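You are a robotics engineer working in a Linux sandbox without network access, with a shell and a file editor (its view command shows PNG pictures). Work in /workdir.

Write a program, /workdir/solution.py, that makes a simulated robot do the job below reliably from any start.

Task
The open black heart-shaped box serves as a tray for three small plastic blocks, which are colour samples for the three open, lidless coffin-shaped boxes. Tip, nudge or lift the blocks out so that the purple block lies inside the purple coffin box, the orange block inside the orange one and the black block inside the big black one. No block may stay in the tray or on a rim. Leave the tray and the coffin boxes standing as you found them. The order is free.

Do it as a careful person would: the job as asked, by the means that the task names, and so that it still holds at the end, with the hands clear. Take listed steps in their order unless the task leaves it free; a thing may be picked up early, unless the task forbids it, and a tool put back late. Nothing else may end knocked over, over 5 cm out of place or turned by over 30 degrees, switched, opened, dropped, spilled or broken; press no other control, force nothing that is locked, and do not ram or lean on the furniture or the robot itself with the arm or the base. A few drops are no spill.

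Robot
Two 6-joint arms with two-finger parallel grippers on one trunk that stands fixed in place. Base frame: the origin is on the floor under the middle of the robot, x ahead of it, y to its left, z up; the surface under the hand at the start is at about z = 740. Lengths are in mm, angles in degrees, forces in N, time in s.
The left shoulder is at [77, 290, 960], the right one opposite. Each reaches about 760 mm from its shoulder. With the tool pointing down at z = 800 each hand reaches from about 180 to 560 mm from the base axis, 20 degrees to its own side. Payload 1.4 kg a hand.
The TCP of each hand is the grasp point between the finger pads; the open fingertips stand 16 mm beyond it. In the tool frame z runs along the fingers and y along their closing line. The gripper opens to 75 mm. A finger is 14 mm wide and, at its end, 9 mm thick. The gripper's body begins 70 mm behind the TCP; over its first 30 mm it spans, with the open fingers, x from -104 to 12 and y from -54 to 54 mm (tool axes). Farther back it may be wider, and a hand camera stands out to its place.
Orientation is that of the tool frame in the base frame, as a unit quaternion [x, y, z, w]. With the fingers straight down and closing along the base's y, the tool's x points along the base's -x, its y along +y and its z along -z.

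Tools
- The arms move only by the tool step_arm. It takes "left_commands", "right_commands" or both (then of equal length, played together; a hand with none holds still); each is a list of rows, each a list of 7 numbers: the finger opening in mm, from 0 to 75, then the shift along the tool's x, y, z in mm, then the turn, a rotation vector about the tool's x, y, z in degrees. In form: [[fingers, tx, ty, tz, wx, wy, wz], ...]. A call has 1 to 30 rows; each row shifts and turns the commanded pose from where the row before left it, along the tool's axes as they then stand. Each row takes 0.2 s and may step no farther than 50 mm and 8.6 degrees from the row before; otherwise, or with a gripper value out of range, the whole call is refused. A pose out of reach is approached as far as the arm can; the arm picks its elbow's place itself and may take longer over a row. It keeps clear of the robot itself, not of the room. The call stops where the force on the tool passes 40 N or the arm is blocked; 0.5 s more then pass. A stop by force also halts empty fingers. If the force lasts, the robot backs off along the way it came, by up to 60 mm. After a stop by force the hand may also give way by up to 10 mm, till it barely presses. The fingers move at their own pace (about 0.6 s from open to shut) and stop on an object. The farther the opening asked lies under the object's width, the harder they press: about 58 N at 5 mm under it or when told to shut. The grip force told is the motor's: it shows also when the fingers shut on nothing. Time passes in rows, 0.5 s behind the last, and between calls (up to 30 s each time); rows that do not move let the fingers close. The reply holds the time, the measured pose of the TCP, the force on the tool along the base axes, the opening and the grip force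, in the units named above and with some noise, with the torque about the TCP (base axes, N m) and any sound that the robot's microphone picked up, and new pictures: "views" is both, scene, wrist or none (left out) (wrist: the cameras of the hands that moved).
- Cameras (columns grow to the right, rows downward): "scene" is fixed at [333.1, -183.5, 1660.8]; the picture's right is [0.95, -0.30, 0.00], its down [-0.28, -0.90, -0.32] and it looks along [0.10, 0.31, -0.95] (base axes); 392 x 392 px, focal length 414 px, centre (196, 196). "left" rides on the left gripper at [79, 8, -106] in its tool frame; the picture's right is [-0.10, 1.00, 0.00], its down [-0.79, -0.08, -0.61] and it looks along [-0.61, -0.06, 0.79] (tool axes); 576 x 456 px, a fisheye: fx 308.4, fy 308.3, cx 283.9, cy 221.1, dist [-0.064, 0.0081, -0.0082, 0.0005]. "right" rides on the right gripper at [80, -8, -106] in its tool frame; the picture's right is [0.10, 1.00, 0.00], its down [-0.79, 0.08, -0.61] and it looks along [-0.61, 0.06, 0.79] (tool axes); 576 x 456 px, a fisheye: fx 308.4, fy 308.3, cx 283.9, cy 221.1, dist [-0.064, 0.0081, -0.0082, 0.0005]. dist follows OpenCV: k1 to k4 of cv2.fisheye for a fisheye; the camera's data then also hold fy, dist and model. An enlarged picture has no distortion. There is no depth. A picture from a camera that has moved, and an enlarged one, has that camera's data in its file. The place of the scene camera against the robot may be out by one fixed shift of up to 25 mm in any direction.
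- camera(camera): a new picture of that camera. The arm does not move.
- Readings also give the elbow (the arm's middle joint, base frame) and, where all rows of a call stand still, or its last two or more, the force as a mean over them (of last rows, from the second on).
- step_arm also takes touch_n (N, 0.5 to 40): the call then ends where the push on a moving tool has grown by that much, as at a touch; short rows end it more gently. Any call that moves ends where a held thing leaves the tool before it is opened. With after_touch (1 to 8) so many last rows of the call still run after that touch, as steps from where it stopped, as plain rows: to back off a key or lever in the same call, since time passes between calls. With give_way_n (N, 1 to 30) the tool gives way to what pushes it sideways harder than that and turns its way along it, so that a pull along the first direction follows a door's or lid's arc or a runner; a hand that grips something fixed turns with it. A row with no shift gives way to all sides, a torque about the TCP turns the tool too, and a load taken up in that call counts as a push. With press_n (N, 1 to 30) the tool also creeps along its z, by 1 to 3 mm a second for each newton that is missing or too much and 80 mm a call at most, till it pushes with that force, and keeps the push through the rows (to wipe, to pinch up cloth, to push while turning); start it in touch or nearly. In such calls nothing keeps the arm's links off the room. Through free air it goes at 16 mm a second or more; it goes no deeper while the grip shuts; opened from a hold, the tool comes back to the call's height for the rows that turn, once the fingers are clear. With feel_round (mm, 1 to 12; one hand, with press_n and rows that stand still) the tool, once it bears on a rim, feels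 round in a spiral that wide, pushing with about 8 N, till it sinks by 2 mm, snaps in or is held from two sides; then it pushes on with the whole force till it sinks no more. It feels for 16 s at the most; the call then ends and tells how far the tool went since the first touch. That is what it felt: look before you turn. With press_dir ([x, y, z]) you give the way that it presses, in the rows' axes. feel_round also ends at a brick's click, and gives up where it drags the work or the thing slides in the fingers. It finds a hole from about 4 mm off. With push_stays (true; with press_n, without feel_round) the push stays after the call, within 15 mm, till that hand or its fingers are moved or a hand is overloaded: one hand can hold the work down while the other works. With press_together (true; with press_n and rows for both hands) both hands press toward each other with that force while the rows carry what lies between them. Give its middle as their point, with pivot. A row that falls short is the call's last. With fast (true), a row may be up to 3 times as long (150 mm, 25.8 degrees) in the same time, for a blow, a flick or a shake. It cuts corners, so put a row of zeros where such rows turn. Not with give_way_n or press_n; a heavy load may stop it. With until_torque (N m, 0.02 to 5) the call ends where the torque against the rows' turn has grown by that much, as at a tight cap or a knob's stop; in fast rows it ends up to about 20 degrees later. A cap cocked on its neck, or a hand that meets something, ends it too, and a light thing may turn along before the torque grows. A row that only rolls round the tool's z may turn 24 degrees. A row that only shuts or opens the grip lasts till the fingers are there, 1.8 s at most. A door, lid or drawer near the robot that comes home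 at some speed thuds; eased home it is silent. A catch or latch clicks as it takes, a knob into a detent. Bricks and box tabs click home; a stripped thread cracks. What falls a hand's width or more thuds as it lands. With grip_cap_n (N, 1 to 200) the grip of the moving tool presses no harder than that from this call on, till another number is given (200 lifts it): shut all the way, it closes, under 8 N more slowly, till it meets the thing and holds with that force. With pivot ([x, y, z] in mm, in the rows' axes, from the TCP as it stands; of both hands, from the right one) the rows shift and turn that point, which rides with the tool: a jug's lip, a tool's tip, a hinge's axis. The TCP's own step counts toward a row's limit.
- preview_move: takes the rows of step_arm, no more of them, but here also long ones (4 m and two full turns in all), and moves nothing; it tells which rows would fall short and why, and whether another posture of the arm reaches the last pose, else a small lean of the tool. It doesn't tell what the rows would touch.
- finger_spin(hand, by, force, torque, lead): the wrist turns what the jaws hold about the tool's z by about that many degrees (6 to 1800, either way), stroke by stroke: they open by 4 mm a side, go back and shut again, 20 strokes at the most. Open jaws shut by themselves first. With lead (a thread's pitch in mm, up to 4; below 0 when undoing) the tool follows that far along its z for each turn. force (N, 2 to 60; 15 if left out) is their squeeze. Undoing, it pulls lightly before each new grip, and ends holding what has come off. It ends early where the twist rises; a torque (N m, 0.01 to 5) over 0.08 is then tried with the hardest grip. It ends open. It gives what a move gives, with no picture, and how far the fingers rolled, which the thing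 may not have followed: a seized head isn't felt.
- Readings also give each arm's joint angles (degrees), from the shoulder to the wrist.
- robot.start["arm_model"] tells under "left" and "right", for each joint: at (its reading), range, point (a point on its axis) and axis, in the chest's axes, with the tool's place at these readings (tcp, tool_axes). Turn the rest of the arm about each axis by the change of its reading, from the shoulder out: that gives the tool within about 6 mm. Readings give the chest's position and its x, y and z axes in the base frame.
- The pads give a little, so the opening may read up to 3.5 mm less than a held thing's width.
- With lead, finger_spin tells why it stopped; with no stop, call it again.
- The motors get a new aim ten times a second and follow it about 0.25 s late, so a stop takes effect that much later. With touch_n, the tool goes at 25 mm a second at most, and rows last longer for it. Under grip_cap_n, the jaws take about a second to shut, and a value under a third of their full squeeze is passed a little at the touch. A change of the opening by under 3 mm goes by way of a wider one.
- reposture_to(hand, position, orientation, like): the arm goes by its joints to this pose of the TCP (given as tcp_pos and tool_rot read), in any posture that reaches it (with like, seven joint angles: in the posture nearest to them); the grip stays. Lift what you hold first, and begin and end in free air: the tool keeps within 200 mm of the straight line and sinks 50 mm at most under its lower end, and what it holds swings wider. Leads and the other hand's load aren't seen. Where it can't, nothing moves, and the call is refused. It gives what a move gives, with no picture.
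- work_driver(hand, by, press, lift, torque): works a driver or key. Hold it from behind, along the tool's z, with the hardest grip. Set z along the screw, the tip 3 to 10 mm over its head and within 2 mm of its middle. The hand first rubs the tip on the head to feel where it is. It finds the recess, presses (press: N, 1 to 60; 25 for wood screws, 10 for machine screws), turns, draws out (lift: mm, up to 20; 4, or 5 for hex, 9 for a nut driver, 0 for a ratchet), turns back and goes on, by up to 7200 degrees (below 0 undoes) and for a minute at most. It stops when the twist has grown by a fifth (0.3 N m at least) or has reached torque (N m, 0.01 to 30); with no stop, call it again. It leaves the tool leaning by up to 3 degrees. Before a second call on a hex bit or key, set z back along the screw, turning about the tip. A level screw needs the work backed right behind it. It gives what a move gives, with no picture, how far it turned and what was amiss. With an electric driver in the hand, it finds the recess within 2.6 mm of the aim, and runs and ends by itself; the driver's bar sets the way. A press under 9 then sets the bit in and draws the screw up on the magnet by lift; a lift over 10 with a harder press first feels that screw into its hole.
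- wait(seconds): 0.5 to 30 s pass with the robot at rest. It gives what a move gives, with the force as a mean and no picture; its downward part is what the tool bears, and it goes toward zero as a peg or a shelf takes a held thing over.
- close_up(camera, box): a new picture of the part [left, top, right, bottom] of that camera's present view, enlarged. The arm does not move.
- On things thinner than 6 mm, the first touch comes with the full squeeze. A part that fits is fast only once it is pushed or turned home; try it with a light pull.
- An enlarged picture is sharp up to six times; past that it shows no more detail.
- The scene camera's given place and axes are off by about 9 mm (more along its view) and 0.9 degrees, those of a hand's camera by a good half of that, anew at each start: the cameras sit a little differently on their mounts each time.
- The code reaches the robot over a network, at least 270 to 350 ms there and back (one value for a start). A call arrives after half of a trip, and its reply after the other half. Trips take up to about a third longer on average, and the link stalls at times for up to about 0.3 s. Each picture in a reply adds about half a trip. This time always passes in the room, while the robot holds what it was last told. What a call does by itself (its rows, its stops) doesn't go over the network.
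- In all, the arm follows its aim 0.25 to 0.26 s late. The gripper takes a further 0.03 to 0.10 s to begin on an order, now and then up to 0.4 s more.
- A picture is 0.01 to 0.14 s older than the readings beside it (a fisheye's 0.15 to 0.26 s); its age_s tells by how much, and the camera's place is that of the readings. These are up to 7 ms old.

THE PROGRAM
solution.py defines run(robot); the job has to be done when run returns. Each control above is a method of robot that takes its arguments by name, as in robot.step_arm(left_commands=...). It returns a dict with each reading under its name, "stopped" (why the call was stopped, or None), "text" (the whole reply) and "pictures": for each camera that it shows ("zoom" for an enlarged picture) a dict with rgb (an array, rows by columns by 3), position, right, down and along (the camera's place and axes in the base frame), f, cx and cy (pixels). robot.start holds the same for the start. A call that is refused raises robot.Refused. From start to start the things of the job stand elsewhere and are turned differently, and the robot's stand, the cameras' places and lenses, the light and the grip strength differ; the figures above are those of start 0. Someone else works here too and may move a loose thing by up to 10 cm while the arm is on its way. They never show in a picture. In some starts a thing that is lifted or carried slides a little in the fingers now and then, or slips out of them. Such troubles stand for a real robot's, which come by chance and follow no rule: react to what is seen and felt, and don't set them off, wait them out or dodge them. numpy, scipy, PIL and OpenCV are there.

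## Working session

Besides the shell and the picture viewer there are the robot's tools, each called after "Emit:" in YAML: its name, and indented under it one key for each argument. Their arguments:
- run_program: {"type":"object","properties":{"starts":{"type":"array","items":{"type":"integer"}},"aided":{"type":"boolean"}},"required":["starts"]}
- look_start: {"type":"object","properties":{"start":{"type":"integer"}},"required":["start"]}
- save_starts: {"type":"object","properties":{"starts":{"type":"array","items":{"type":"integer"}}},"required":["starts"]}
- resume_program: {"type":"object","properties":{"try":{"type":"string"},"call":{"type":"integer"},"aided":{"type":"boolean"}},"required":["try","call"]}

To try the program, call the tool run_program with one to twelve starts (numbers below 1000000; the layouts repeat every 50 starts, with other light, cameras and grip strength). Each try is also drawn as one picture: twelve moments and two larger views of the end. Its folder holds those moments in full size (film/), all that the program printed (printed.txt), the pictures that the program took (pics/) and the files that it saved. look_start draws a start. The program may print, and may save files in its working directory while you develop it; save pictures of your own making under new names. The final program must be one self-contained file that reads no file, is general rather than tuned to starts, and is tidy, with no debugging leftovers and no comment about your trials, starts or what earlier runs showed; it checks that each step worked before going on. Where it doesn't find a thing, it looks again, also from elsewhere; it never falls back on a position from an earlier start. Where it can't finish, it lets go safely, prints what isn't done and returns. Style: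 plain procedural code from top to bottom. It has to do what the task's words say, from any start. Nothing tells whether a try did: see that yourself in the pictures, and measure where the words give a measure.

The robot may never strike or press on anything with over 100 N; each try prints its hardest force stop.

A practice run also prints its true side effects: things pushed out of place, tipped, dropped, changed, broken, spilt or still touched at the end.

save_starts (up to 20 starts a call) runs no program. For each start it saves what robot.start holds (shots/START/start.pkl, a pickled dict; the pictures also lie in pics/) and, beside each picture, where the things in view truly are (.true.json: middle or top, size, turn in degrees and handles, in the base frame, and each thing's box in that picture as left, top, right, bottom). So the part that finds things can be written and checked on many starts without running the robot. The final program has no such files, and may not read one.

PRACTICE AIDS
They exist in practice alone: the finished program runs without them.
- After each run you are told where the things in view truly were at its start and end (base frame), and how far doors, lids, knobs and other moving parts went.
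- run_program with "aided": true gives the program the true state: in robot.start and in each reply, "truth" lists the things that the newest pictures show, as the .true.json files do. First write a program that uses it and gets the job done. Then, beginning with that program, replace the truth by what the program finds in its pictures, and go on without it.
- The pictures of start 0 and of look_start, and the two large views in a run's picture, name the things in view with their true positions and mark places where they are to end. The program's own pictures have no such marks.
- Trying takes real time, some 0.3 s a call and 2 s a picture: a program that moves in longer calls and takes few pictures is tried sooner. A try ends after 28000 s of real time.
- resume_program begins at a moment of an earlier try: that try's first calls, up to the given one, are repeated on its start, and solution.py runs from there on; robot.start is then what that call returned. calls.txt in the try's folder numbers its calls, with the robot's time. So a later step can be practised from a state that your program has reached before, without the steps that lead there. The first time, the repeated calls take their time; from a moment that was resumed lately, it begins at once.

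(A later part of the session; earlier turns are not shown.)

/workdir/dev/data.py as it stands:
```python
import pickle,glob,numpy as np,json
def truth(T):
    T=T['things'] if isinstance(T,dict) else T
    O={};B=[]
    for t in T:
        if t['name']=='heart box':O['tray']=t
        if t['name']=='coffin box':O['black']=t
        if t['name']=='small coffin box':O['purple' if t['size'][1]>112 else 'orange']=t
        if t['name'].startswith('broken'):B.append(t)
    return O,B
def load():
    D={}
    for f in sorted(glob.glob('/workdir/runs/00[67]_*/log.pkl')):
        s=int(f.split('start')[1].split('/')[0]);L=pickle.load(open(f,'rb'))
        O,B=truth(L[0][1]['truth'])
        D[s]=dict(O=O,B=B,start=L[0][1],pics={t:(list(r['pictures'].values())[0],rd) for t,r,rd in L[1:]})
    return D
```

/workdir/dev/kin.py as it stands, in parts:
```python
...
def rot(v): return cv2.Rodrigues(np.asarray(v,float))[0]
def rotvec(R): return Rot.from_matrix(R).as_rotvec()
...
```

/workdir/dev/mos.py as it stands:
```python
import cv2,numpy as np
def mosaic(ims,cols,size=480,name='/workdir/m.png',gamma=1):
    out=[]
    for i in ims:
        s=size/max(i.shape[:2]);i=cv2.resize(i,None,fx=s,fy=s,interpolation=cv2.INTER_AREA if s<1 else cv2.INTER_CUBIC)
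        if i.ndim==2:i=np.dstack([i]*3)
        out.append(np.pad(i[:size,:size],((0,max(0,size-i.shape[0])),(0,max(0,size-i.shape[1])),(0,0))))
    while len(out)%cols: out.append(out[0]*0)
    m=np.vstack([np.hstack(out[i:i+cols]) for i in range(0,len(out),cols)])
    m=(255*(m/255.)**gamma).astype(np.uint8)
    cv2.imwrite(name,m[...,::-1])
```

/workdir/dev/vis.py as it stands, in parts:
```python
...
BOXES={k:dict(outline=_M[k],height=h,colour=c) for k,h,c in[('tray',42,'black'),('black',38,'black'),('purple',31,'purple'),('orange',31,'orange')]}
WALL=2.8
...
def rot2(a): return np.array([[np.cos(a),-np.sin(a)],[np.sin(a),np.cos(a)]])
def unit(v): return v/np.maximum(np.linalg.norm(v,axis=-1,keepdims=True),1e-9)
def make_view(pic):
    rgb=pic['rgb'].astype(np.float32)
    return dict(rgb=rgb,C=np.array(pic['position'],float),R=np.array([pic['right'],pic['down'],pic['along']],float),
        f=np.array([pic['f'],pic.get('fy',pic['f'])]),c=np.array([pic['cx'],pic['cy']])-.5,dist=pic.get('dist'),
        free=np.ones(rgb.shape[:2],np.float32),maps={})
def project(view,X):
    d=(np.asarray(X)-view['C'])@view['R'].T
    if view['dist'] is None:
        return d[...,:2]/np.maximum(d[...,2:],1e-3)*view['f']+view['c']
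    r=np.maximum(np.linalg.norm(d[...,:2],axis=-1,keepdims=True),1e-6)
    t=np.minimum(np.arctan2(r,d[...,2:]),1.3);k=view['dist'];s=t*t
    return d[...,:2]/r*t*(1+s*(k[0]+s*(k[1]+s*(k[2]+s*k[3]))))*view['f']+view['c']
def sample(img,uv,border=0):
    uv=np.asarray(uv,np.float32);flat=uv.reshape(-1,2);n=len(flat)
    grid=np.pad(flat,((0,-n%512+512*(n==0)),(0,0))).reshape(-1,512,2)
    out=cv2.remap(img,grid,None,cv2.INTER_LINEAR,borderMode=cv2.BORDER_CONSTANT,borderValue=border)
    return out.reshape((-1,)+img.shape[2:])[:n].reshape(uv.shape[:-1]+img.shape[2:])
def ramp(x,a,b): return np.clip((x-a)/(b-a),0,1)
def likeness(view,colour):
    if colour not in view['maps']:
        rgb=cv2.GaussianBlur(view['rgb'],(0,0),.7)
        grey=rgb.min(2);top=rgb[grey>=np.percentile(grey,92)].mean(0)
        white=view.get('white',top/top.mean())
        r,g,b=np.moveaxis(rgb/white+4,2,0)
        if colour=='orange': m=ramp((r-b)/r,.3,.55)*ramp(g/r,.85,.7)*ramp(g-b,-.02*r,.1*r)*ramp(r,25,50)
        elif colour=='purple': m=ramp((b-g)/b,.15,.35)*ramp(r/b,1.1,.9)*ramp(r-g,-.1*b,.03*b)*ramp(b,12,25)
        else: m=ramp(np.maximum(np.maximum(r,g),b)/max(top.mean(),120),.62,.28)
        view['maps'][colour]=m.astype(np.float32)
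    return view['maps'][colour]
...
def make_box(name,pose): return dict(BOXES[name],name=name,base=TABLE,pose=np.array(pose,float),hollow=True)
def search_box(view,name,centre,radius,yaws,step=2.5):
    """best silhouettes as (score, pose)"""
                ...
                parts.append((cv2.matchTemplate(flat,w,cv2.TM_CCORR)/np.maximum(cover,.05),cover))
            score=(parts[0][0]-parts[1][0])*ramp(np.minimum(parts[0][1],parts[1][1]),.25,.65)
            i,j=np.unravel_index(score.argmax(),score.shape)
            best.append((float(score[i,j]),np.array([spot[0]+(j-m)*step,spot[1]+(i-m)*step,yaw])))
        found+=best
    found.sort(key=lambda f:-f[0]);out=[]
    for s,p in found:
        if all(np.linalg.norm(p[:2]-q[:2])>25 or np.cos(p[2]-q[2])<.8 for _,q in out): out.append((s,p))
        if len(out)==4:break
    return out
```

```bash
cd /workdir/dev; sed -i 's/,\.62,\.28)/,.7,.15)/; s/len(out)==4/len(out)==6/' vis.py; cat >> vis.py <<'E'

# ---- edges
FINGER=[(16,-6,4),(0,-20,9),(-20,-38,17),(-40,-62,28),(-55,-100,38),(-70,-104,40)]   # z, back x, thickness
_fields={}
def field(outline):
    key=outline.tobytes()
    if key not in _fields:
        mask=np.zeros((1281,1281),np.uint8);cv2.fillPoly(mask,[np.int32((outline*4+640)*16)],1,shift=4)
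        d=cv2.distanceTransform(1-mask,cv2.DIST_L2,0)-cv2.distanceTransform(mask,cv2.DIST_L2,0)
        _fields[key]=d/4
    return _fields[key]
def to_local(thing,xy): return (np.asarray(xy)[...,:2]-thing['pose'][:2])@rot2(thing['pose'][2])
def to_world(thing,L): return np.concatenate([L[...,:2]@rot2(thing['pose'][2]).T+thing['pose'][:2],L[...,2:]+thing['base']],-1)
def outside(thing,X): return sample(field(thing['outline']),to_local(thing,X)*4+640,100)
def hidden(X,C,things):
    d=unit(C-X);ray=X[:,None]+d[:,None]*np.arange(4,140,1.6)[:,None]
    out=np.zeros(len(X),bool)
    for t in things:
        s=outside(t,ray)
        out|=((ray[...,2]<t['base']+t['height']-.7)&(s<-.5)&((s>.4-WALL)|(not t['hollow']))).any(1)
    return out
def edge_points(thing,C,spacing):
    """rows: local point, tangent, inward direction, kind (1 outline, 0 crease, -1 inner rim)"""
    P=thing['outline'];h=thing['height'];c=to_local(thing,C)
    E=np.roll(P,-1,0)-P;T=unit(E);N=T[:,::-1]*[1,-1];front=((c-P)*N).sum(1)>0
    rows=[]
    for i in range(len(P)):
        size=np.linalg.norm(E[i]);n=max(1,round(size/spacing))
        for a in (np.arange(n)+.5)/n:
            p=P[i]+E[i]*(a if size<12 else (1.5+a*(size-3))/size)
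            rows.append([*p,h,*T[i],0,*-N[i],0,not front[i]])
            if front[i]: rows.append([*p,0,*T[i],0,*-N[i],0,1])
            if thing['hollow']: rows.append([*(p-N[i]*WALL),h,*T[i],0,*N[i],0,-1])
        turn=T[i-1,0]*T[i,1]-T[i-1,1]*T[i,0]
        if turn>0 and (front[i]!=front[i-1] or (front[i] and turn>.35)):
            n=max(2,round(h/spacing))
            rows+=[[*P[i],h*(a+.5)/n,0,0,1,*-unit(N[i]+N[i-1]),0,front[i]!=front[i-1]] for a in range(n)]
    return np.array(rows,float)
def find_edges(view,thing,others,reach):
    rows=edge_points(thing,view['C'],5 if thing['hollow'] else 2.2)
    X=to_world(thing,rows[:,:3]);uv=project(view,X)
    tang=project(view,to_world(thing,rows[:,:3]+rows[:,3:6]))-uv
    inward=project(view,to_world(thing,rows[:,:3]+rows[:,6:9]))-uv
    scale=float(np.median(np.linalg.norm(tang,axis=1)));tang=unit(tang);nrm=tang[:,::-1]*[1,-1]
    depth=(nrm*inward).sum(1);nrm*=-np.sign(depth)[:,None]
    r=max(reach*scale,1.8);wide=np.abs(depth)*WALL>max(2.5,1.2*r)
    use=(rows[:,9]>=0)|wide
    shown=(sample(view['free'],uv)>.9)&~hidden(X,view['C'],others)
    seen=shown[use].mean();ok=use&shown
    rows,uv,tang,nrm=rows[ok],uv[ok],tang[ok],nrm[ok]
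    step=max(1,r/8);k=int(np.ceil(r/step))+3;t=np.arange(-k,k+1)*step
    side=np.array([-1,-.5,0,.5,1])*max(1.5,scale*(2 if thing['hollow'] else 1))
    pts=uv[:,None,None]+nrm[:,None,None]*t[:,None,None]+tang[:,None,None]*side[:,None]
    prof=ndimage.gaussian_filter1d(sample(view['rgb'],pts).mean(2),.8,axis=1)
    like=sample(likeness(view,thing['colour']),pts).mean(2)
    jump=np.linalg.norm(prof[:,2:]-prof[:,:-2],axis=2)
    a,b,c=jump[:,1:-3],jump[:,2:-2],jump[:,3:-1]
    rel=b/(prof[:,3:-3].mean(2)+25);power=rel/(rel+.12)*((b>=a)&(b>c))
    at=t[3:-3]+step*.5*(a-c)/np.minimum(a-2*b+c,-1e-6)
    fall=ramp(like[:,1:-5]-like[:,5:-1],0,.45)
    merit=power*np.where(rows[:,9:]==1,.35+.65*fall,.6)*np.exp(-.7*np.minimum((at/r)**2,9))
    j=merit.argmax(1);i=np.arange(len(j));off=np.where(power[i,j]>0,at[i,j],0)
    return dict(local=rows[:,:3],normal=nrm,target=uv+nrm*off[:,None],weight=merit[i,j],power=power[i,j],off=off,r=r,scale=scale,seen=seen,kind=rows[:,9])
def fit(view,things,others,pivot,sway,loose,reaches):
    """moves the things (and the view, about pivot) onto the edges; returns (turn, shift) of the view"""
    n=6+3*len(things);x=np.zeros(n);C0,R0=view['C'].copy(),view['R'].copy();P0=[t['pose'].copy() for t in things]
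    prior=1/np.r_[[np.radians(sway[0])]*3,[sway[1]]*3,[loose[0],loose[0],np.radians(loose[1])]*len(things)]**2
    for reach in reaches:
        marks=[find_edges(view,t,others,reach) for t in things]
        for _ in range(3):
            H=np.diag(prior);g=-prior*x
            for k,(t,m) in enumerate(zip(things,marks)):
                if not len(m['local']):continue
                X=to_world(t,m['local']);uv=project(view,X)
                G=np.stack([((project(view,X+.1*e)-uv)*m['normal']).sum(1)/.1 for e in np.eye(3)],1)
                res=((m['target']-uv)*m['normal']).sum(1)
                J=np.zeros((len(X),n));J[:,:3]=-np.cross(X-pivot-x[3:6],G);J[:,3:6]=-G
                J[:,6+3*k:8+3*k]=G[:,:2];J[:,8+3*k]=np.cross(X-[*t['pose'][:2],0],G)[:,2]
                s=.4*m['r'];w=m['weight']/(1+(res/s)**2)**2/s**2
                H+=J.T@(J*w[:,None]);g+=J.T@(w*res)
            x+=np.linalg.solve(H,g);E=rot(x[:3])
            view['C']=pivot+E@(C0-pivot)+x[3:6];view['R']=R0@E.T
            for k,t in enumerate(things): t['pose']=P0[k]+x[6+3*k:9+3*k]
    view['cov']=np.linalg.inv(H)
    return rot(x[:3]),x[3:6]
def support(view,thing,others):
    m=find_edges(view,thing,others,1.2)
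    if len(m['off'])<8: return 0,0
    hit=ramp(m['power'],.1,.55)*np.exp(-.5*(m['off']/max(.8,.55*m['scale']))**2)
    w=np.where(m['kind']==0,.4,1)
    return float((hit*w).sum()/w.sum()),float(m['seen'])
def mask_hand(view,P,R,width):
    mask=np.zeros(view['free'].shape,np.uint8)
    parts=[[(x,y,z) for x in(-104,14) for y in np.linspace(-70,70,7) for z in(-66,-104)]]
    for s in(-1,1):
        for lo,hi in zip(FINGER,FINGER[1:]):
            parts.append([(x,s*(width/2+y),z) for z,back,thick in(lo,hi) for x in(back,7) for y in(0,thick)])
    for part in parts:
        uv=project(view,np.array(part,float)@R.T+P)
        cv2.fillConvexPoly(mask,cv2.convexHull(np.int32(np.clip(uv,-5000,5000))),1)
    k=2*int(view['f'][0]*.03)+1
    view['free']*=1-cv2.dilate(mask,cv2.getStructuringElement(cv2.MORPH_ELLIPSE,(k,k)))
    if view['dist'] is not None:
        v,u=np.indices(mask.shape);view['free']*=np.hypot(u-view['c'][0],v-view['c'][1])<.95*view['f'][0]
def draw(view,things,others,scale=1):
    im=np.uint8(255*(view['rgb']/255)**.6*(.6+.4*view['free'][...,None]));im=cv2.resize(im,None,fx=scale,fy=scale,interpolation=cv2.INTER_CUBIC)
    for t in things:
        m=find_edges(view,t,others,1.2)
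        for p,o,w in zip(project(view,to_world(t,m['local'])),m['off'],m['power']):
            cv2.circle(im,tuple(np.int32(((p+.5)*scale-.5)*8)),10,(0,255,0) if abs(o)<max(1,.6*m['scale']) and w>.2 else (255,0,0),-1,shift=3)
    return im
E
cat > t2.py <<'E'
from vis import *
from data import *
from mos import *
import copy
D=load();ims=[];RES=[]
np.set_printoptions(precision=1,suppress=True,linewidth=170)
def pose(rd): return np.array(rd['left_tcp_pos']),Rot.from_quat(rd['left_tool_rot']).as_matrix()
for s,d in D.items():
    for tag,main in[('survey','tray'),('hover','tray'),('low','tray'),('over_purple','purple'),('over_black','black'),('over_orange','orange')]:
        T={k:make_box(k,[*t['centre'][:2],np.radians(t['yaw'])]) for k,t in d['O'].items()}
        pic,rd=d['pics'][tag];v=make_view(pic);P,R=pose(rd);mask_hand(v,P,R,rd['left_gripper_width'])
        sc,p=search_box(v,main,T[main]['pose'][:2],45,T[main]['pose'][2]+np.radians(np.arange(-10,11,5)))[0]
        sh=np.r_[T[main]['pose'][:2]-p[:2],0];v['C']+=sh;P=P+sh
        A=list(T.values())
        E1,d1=fit(v,[T[main]],A,P,(4,12),(.5,.5),[6,5,4,3,2,1.5]);P=P+d1
        E2,d2=fit(v,A,A,P,(4,12),(.5,.5),[6,4,3,2,1.5,1,1]);P=P+d2
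        z=make_view(d['pics'][tag+'_z'][0]);z['C'],z['R']=v['C'].copy(),v['R'].copy();mask_hand(z,P,E2@E1@R,rd['left_gripper_width'])
        E3,d3=fit(z,A,A,P,(1,3),(.5,.5),[2,1.5,1,1])
        RES.append((s,tag,v,z,copy.deepcopy(T),P+d3,E3@E2@E1@R,rd))
        print(s,'%-12s'%tag,'%.2f'%sc,'rot',np.degrees(rotvec(E2@E1)),'d',sh+d1+d2,'zoom',np.degrees(rotvec(E3)),d3,np.array([support(v,t,A)[0]*100 for t in A]).astype(int),'%.2f'%support(z,T[main],A)[0])
        if s in(0,) and tag in('survey','hover','over_black'): ims+=[draw(v,A,A,2),draw(z,A,A,2)]
mosaic(ims[0::2]+ims[1::2],3,640)
pickle.dump(RES,open('/tmp/res.pkl','wb'))
E
python3 t2.py
```

```text
27 survey       0.53 rot [1.6 5.1 0.4] d [-18.1  11.8  -7.8] zoom [-0.2  0.2 -0.2] [0.9 0.9 0.3] [66 37 29 49] 0.19
27 hover        0.58 rot [0.9 1.2 3. ] d [-5.4  2.8 -3.8] zoom [-0.   0.  -0.1] [-0.3  0.1  0.4] [67 25 27 55] 0.21
27 low          0.56 rot [1.2 2.  2.3] d [-7.8  6.8 -7.5] zoom [0.1 0.  0.4] [ 0.3 -0.5 -0.7] [77 25 21 55] 0.63
27 over_purple  0.84 rot [-1.  -0.  -1.2] d [6.  4.4 9.4] zoom [0.4 0.2 0.3] [ 0.1 -1.2 -0.2] [89 89 77 60] 0.27
27 over_black   0.42 rot [3.4 0.2 0.7] d [-33.1   9.8  -2.3] zoom [-0.2  0.5  0.4] [-0.1  0.2  0.7] [34  5  8 10] 0.26
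27 over_orange  0.64 rot [-0.8  0.1  1.2] d [-2.4 27.7 -8.7] zoom [ 0.2  0.  -0.1] [-0.5 -0.1 -0. ] [43  0 34 12] 0.31
0 survey       0.69 rot [-1.8  1.8  1.1] d [-4.4  4.9  0.2] zoom [ 0.2 -0.1 -0. ] [-0.5 -0.8 -0.7] [85 76 65 48] 0.61
0 hover        0.59 rot [-1.3  1.8  0.4] d [-3.2  6.6 -0.6] zoom [-0.5  0.1  0.1] [ 0.6 -0.7 -0.7] [80 74 67 43] 0.44
0 low          0.60 rot [-2.5  1.5  1.1] d [-4.3  8.  -2.1] zoom [ 0.1 -0.   0.1] [-0.4 -0.4 -0.4] [61 40 75 42] 0.56
0 over_purple  0.90 rot [ 4.4 -0.9  1.8] d [-12.2  -9.1   2.9] zoom [-0.2  0.3  0.1] [ 0.8 -0.1 -0.6] [20 49  0 20] 0.57
0 over_black   0.69 rot [-1.6  2.4 -0.2] d [ 0.8  5.9 -4. ] zoom [ 0.1 -0.1  0.1] [-0.3 -0.2 -0.4] [60 91  0  0] 0.85
0 over_orange  0.87 rot [-1.7  1.7  0.7] d [-3.1  4.9 -3.9] zoom [ 0.7  0.3 -0. ] [-1.   0.2  0.1] [72 81 89 48] 0.94
14 survey       0.62 rot [-0.7 -0.6  2.1] d [-6.6  0.3  2.5] zoom [ 0.1  0.1 -0.1] [ 0.4 -0.5 -0.7] [80 83 82 46] 0.60
14 hover        0.58 rot [-1.  -0.3  1.4] d [-7.   3.2  1.6] zoom [ 0.1 -0.   0.1] [-0.1 -0.1 -0.6] [80 81 75 49] 0.53
14 low          0.55 rot [-1.  -0.5  1.9] d [-6.2  2.   0.9] zoom [ 0.2  0.3 -0.1] [-0.1  0.2  0.2] [76 83 85 40] 0.48
14 over_purple  0.83 rot [-1.3 -0.5  1.1] d [-7.4 -1.3  1.5] zoom [-0.1  0.1 -0. ] [ 0.2 -0.  -0.6] [74 85  0 56] 0.90
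14 over_black   0.50 rot [-1.3 -0.1  1.3] d [-8.7  1.3 -1.5] zoom [-0.3 -0.1  0.1] [ 1.  -0.7  0.1] [78 91  0 79] 0.92
14 over_orange  0.91 rot [-1.1 -0.3  1.9] d [-6.7  0.1 -2.3] zoom [ 0.1  0.3 -0.2] [ 0.4 -0.1 -0.1] [83  0 87 54] 0.92
33 survey       0.34 rot [ 0.1  1.7 -0.1] d [-32.6  39.4  -4.1] zoom [-0.2 -0.   0.1] [ 0.3 -0.8 -1.8] [48 31 19 33] 0.21
33 hover        0.56 rot [ 0.4 -1.4  0.2] d [0.9 8.6 4.6] zoom [-0.  -0.1 -0.2] [ 0.2 -0.  -0.2] [16 57 19 30] 0.15
33 low          0.51 rot [2.1 2.3 1.2] d [-8.6 11.6 -5.3] zoom [-0.1 -0.9 -0.3] [ 0.1 -0.8 -0.6] [13 55 20 38] 0.40
33 over_purple  0.89 rot [ 2.2 -0.6  1.9] d [ -8.6  -0.9 -11.7] zoom [-0.4  2.3  0.1] [2.4 0.6 2.4] [66 44  0 23] 0.75
33 over_black   0.30 rot [ 1.1 -1.7  0.9] d [-24.4  15.3  -4.2] zoom [ 0.   0.2 -0. ] [ 0.7 -0.3  0.2] [38  0  0  9] 0.15
33 over_orange  0.88 rot [ 1.6 -0.5  1.9] d [-1.4 11.9 -6.7] zoom [0.3 0.3 0.1] [ 0.2 -0.7 -0. ] [19 62 58 46] 0.68
5 survey       0.63 rot [ 2.2  0.8 -1.7] d [ 2.9 10.2 -3.2] zoom [ 0.1 -0.3 -0. ] [-0.4 -1.  -2.1] [79 80 80 44] 0.51
5 hover        0.63 rot [ 2.3  0.2 -0.9] d [ 3.3 10.5 -4.8] zoom [ 0.1  0.  -0.4] [-0.2  0.1  0.5] [89 50 73 41] 0.31
5 low          0.58 rot [2.5 0.2 0. ] d [ 0.3 10.7 -7.8] zoom [ 0.5  0.2 -0.5] [ 1.  -0.5 -0.1] [76 38 57 52] 0.42
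5 over_purple  0.96 rot [ 2.1  0.9 -1.9] d [-1.1  5.9 -6.5] zoom [ 0.   0.2 -0.1] [ 0.1 -0.1 -0.5] [75 80  0 47] 0.87
5 over_black   0.68 rot [ 2.9 -0.2 -1.3] d [ 2.1  8.  -9.5] zoom [-0.3  0.1 -0. ] [ 0.5  0.1 -0.6] [78 81  0 74] 0.84
5 over_orange  0.93 rot [ 0.  -1.9 -1.9] d [ 2.6 14.7 -8. ] zoom [0.7 0.  0.2] [-0.2 -1.2 -0.3] [18 55 50 41] 0.56
8 survey       0.61 rot [-1.2  0.2 -1.1] d [ 2.9 -0.  -1.4] zoom [-0.   0.5 -0.7] [1.1 0.7 1.3] [82 57 71 44] 0.57
8 hover        0.49 rot [-0.9 -0.2 -1.7] d [4.2 0.7 0.5] zoom [-0.1  0.4  0.2] [ 0.6 -0.5 -1.6] [81 75 72 42] 0.45
8 low          0.52 rot [-0.9 -0.3  1.5] d [ 1.   1.8 -2.4] zoom [-0.1 -0.1  0.2] [ 0.4 -0.6 -0.7] [76 33 38 49] 0.57
8 over_purple  0.87 rot [-0.6 -0.  -2.4] d [ 3.6  1.2 -0.8] zoom [ 0.1 -0.1 -0.1] [ 0.1 -0.3 -0.6] [78 84  0 55] 0.94
8 over_black   0.48 rot [-0.9 -2.  -2. ] d [ 2.4  3.5 -3.4] zoom [0.2 0.1 0.3] [ 0.6 -0.7 -0.1] [59 37  0 26] 0.67
8 over_orange  0.95 rot [-1.2  0.5 -1.5] d [ 4.2 -1.5 -7.5] zoom [0.2 0.4 0.2] [-0.8  0.2  2.4] [79 81 79 47] 0.89
```

View /workdir/m.png

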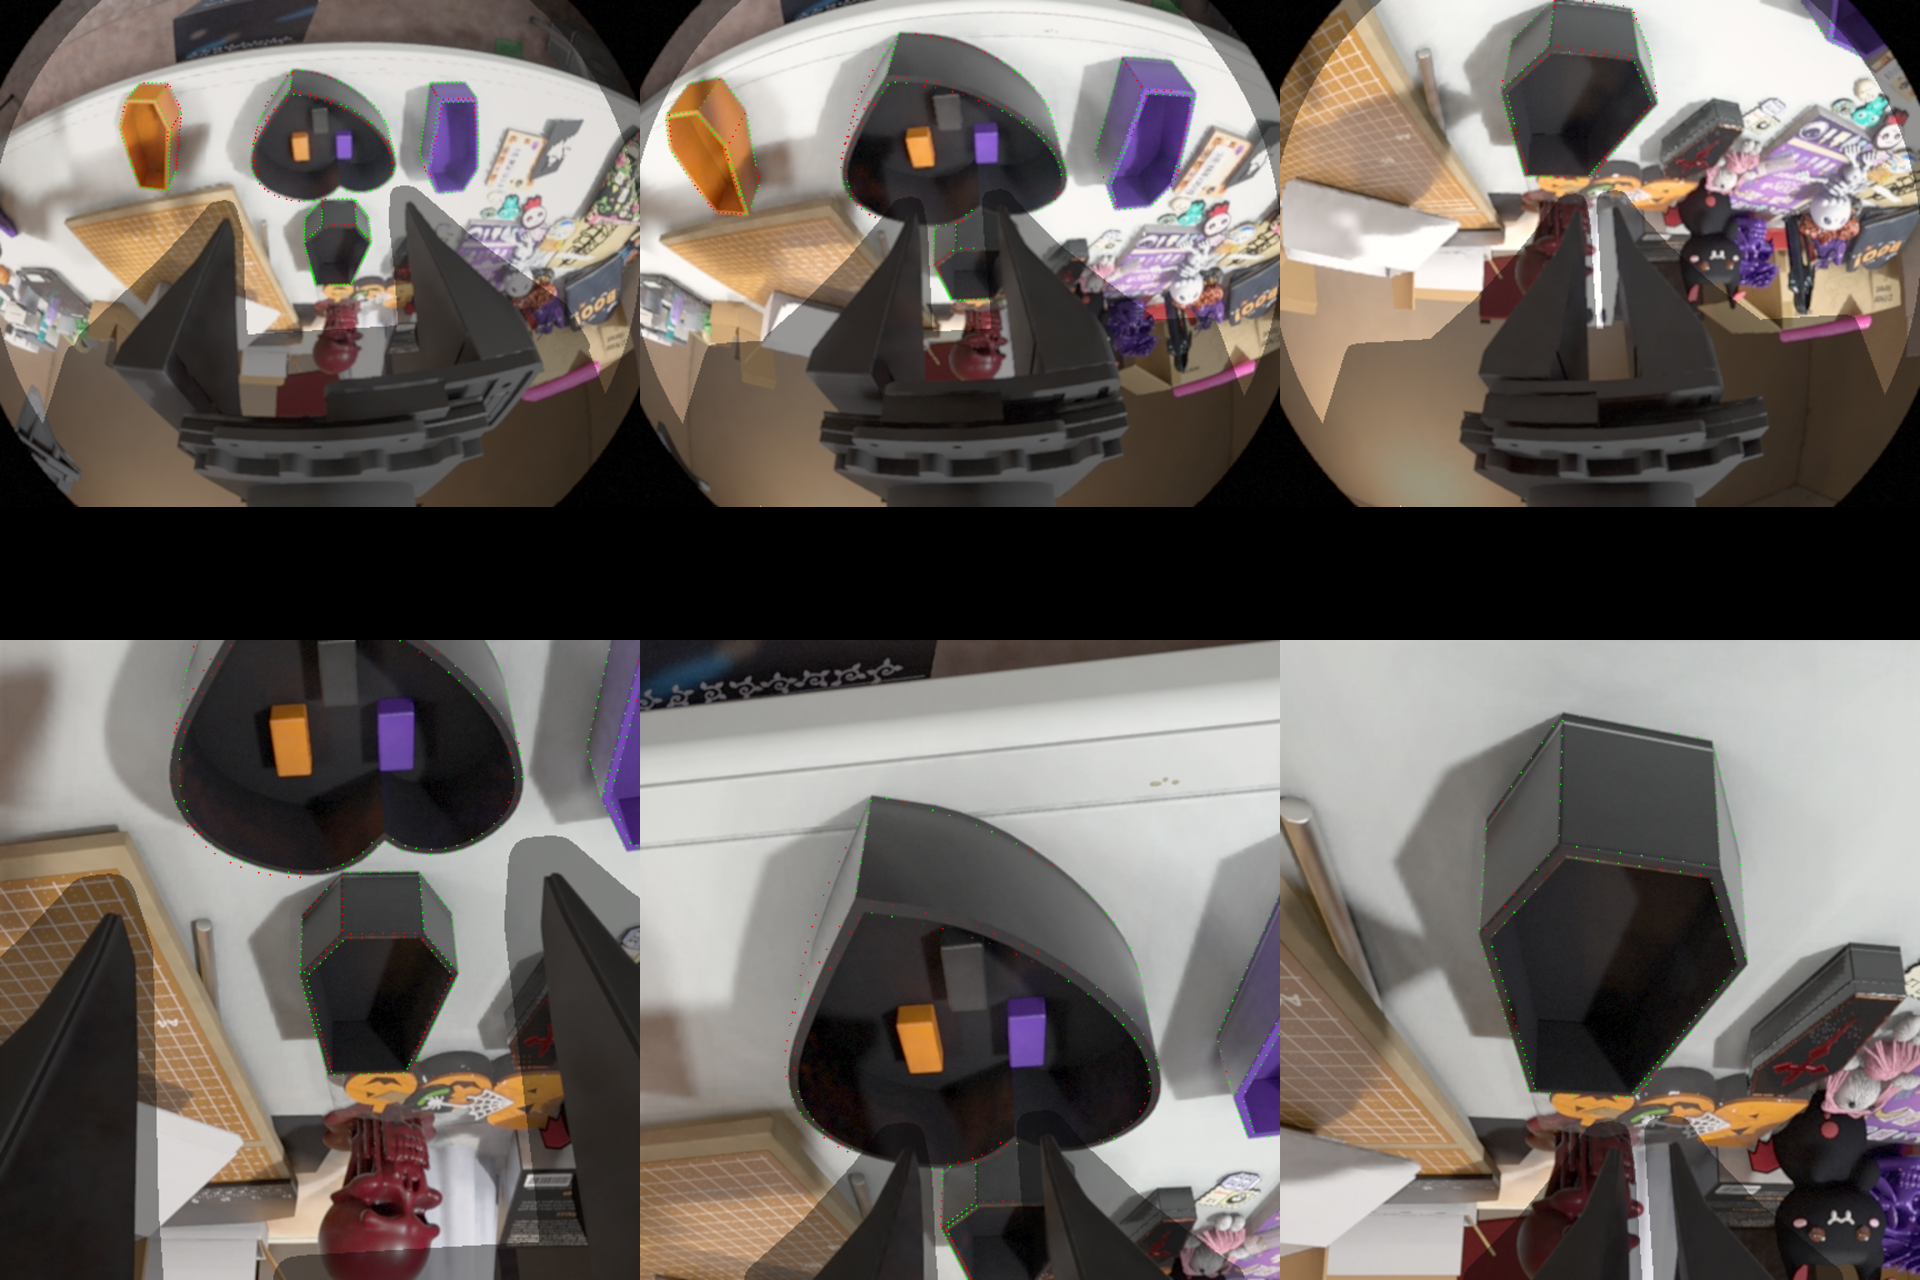

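```bash
cd /workdir/dev; sed -i "s/<.95\*view\['f'\]\[0\]/<.99*view['f'][0]/" vis.py; cat > ba.py <<'E'
import vis
from vis import *
from data import *
np.set_printoptions(precision=1,suppress=True,linewidth=170)
RES=pickle.load(open('/tmp/res.pkl','rb'));D=load()
good=[r for r in RES if r[0] in(0,14,5,8) and (r[0],r[1]) not in[(0,'over_purple'),(5,'over_orange'),(8,'over_black')]]
names=list(BOXES);off={};n=0
for k in names: off[k]=n;n+=BOXES[k]['outline'].size+2
BOXES['tray']['outline']=BOXES['tray']['outline']*.98
walls={k:2.8 for k in names}
for it,reach in enumerate([3,3,2.5,2,2,1.5,1.5,1,1,1]):
    HH=np.zeros((n,n));gg=np.zeros(n);sup={k:[] for k in names}
    for s,tag,v,z,T,P,R,rd in good:
        A=[make_box(k,[*D[s]['O'][k]['centre'][:2],np.radians(D[s]['O'][k]['yaw'])]) for k in names]
        fit(v,A,A,P,(2,6),(.4,.4),[reach,reach*.7]);z['C'],z['R']=v['C'].copy(),v['R'].copy()
        H=np.zeros((18+n,18+n));g=np.zeros(18+n)
        H[np.arange(18),np.arange(18)]=1/np.r_[[.1]*3,[20]*3,[.4,.4,.007]*4]**2
        for k,t in enumerate(A):
            tr=D[s]['O'][t['name']];g[6+3*k:9+3*k]-=H.diagonal()[6+3*k:9+3*k]*(t['pose']-[*tr['centre'][:2],np.radians(tr['yaw'])])
        for view,ww in((v,.3),(z,.6)):
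          for k,t in enumerate(A):
            m=find_edges(view,t,A,reach)
            if len(m['local'])<10: continue
            if view is z and m['seen']>.5: sup[t['name']].append(support(view,t,A)[0])
            X=to_world(t,m['local']);uv=project(view,X)
            G=np.stack([((project(view,X+.1*e)-uv)*m['normal']).sum(1)/.1 for e in np.eye(3)],1)
            res=((m['target']-uv)*m['normal']).sum(1)
            J=np.zeros((len(X),18+n));J[:,:3]=-np.cross(X-P,G);J[:,3:6]=-G
            J[:,6+3*k:8+3*k]=G[:,:2];J[:,8+3*k]=np.cross(X-[*t['pose'][:2],0],G)[:,2]
            Gl=G[:,:2]@rot2(t['pose'][2]);O=t['outline'];E=np.roll(O,-1,0)-O;N=unit(E)[:,::-1]*[1,-1];o=18+off[t['name']]
            for i,L in enumerate(m['local']):
                p=L[:2]+(m['kind'][i]==-1)*WALL*N
                a=np.clip(((p-O)*E).sum(1)/(E*E).sum(1),0,1);e=np.linalg.norm(O+E*a[:,None]-p,axis=1).argmin();e2=(e+1)%len(O)
                J[i,o+2*e:o+2*e+2]+=Gl[i]*(1-a[e]);J[i,o+2*e2:o+2*e2+2]+=Gl[i]*a[e]
                J[i,o+O.size]=G[i,2]*L[2]/t['height']
                if m['kind'][i]==-1: J[i,o+O.size+1]=-Gl[i]@N[e]
            sg=.4*m['r'];w=ww*m['weight']/(1+(res/sg)**2)**2/sg**2
            H+=J.T@(J*w[:,None]);g+=J.T@(w*res)
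        K=np.linalg.solve(H[:18,:18],H[:18,18:]);HH+=H[18:,18:]-H[18:,:18]@K;gg+=g[18:]-K.T@g[:18]
    O=BOXES['tray']['outline'];Tn=unit(np.roll(O,-1,0)-np.roll(O,1,0))
    for i in range(len(O)):
        if i not in(0,16): HH[2*i:2*i+2,2*i:2*i+2]+=200*np.outer(Tn[i],Tn[i])
    x=np.linalg.solve(HH+np.eye(n)*1,gg)
    for k in names:
        b=BOXES[k];o=off[k];m=b['outline'].size
        b['outline']=b['outline']+x[o:o+m].reshape(-1,2);b['height']+=x[o+m];walls[k]=2.8+x[o+m+1]
    if it%3==0: print(it,[(k,np.ptp(BOXES[k]['outline'],axis=0),round(BOXES[k]['height'],1),round(walls[k],1),round(np.mean(sup[k]),2)) for k in names])
for k in names: print(k,(BOXES[k]['outline'].max(0)+BOXES[k]['outline'].min(0))/2,BOXES[k]['outline'].round(1).tolist())
pickle.dump({k:BOXES[k]['outline'].round(1) for k in names},open('shapes1.pkl','wb'))
E
python3 ba.py | sed 's/np.float64//g; s/array//g'
```

```text
0 [('tray', ([123.3, 116.9]), (42.1), (2.8), (0.39)), ('black', ([ 74.7, 127.2]), (37.8), (2.9), (0.57)), ('purple', ([ 53.9, 113.2]), (30.7), (2.9), (0.69)), ('orange', ([ 53.5, 110.7]), (30.5), (2.8), (0.62))]
3 [('tray', ([125.4, 117.1]), (42.0), (2.9), (0.53)), ('black', ([ 74.2, 127.1]), (37.8), (2.8), (0.58)), ('purple', ([ 53.5, 112.7]), (30.6), (2.9), (0.68)), ('orange', ([ 53.4, 110.2]), (30.3), (2.9), (0.68))]
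6 [('tray', ([125.5, 117.4]), (42.0), (2.9), (0.55)), ('black', ([ 74.1, 127.1]), (37.8), (2.8), (0.55)), ('purple', ([ 53.4, 112.6]), (30.7), (2.9), (0.68)), ('orange', ([ 53.5, 110.2]), (30.3), (2.9), (0.68))]
9 [('tray', ([125.4, 118. ]), (42.0), (2.9), (0.54)), ('black', ([ 74.1, 127.1]), (37.6), (2.8), (0.57)), ('purple', ([ 53.4, 112.5]), (30.8), (2.9), (0.68)), ('orange', ([ 53.6, 110.2]), (30.4), (2.9), (0.69))]
tray [0.1 0.1] [[20.8, -58.9], [28.4, -49.3], [35.7, -39.7], [42.7, -30.0], [49.5, -20.2], [55.6, -9.9], [60.3, 1.2], [62.8, 13.3], [61.1, 25.4], [56.1, 36.4], [48.4, 45.1], [38.8, 51.6], [28.4, 56.8], [16.5, 59.1], [5.4, 54.5], [-6.0, 50.6], [-13.1, 42.1], [-21.3, 48.3], [-33.4, 50.7], [-45.5, 47.6], [-55.3, 39.9], [-61.5, 29.0], [-62.6, 16.6], [-59.5, 4.9], [-54.7, -5.9], [-48.3, -15.8], [-40.8, -24.9], [-32.3, -33.2], [-23.2, -40.8], [-13.1, -47.5], [-1.2, -49.6], [8.9, -56.3]]
black [0.5 0.1] [[-36.4, -60.6], [10.0, -63.5], [37.6, 27.9], [22.7, 59.7], [-13.6, 63.6], [-36.5, 36.1]]
purple [-0.3 -0.2] [[-7.3, -56.5], [26.3, -52.3], [26.4, 28.0], [10.8, 56.0], [-18.7, 52.5], [-27.0, 21.1]]
orange [ 0.3 -0.1] [[-19.2, -54.1], [14.2, -55.2], [27.0, 23.6], [16.2, 53.9], [-13.4, 54.9], [-26.5, 25.8]]
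```

```bash
cd /workdir/dev; cat > t3.py <<'E'
from vis import *
from data import *
from mos import *
RES=pickle.load(open('/tmp/res.pkl','rb'));D=load();ims=[]
for s,tag,v,z,T,P,R,rd in RES:
    if (s,tag) in[(14,'hover'),(5,'over_purple'),(8,'over_orange')]:
        A=[make_box(k,[*D[s]['O'][k]['centre'][:2],np.radians(D[s]['O'][k]['yaw'])]) for k in BOXES]
        fit(v,A,A,P,(2,6),(.4,.4),[3,2,1.5,1]);z['C'],z['R']=v['C'].copy(),v['R'].copy()
        if tag=='hover':
            fit(z,A,A,P,(2,6),(.4,.4),[1.5,1]);ims.append(draw(z,A,A,2)[200:1100,100:1100])
for s in(27,):
    t=D[s]['O']['tray'];v=make_view(D[s]['pics']['scene_tray'][0])
    b=make_box('tray',search_box(v,'tray',t['centre'][:2],45,[np.radians(t['yaw'])])[0][1])
    fit(v,[b],[b],v['C'].copy(),(.3,20),(50,10),[6,4,3,2,1.5,1]);ims.append(draw(v,[b],[b],3))
mosaic(ims,2,900)
E
python3 t3.py
```

```text
(no output)
```

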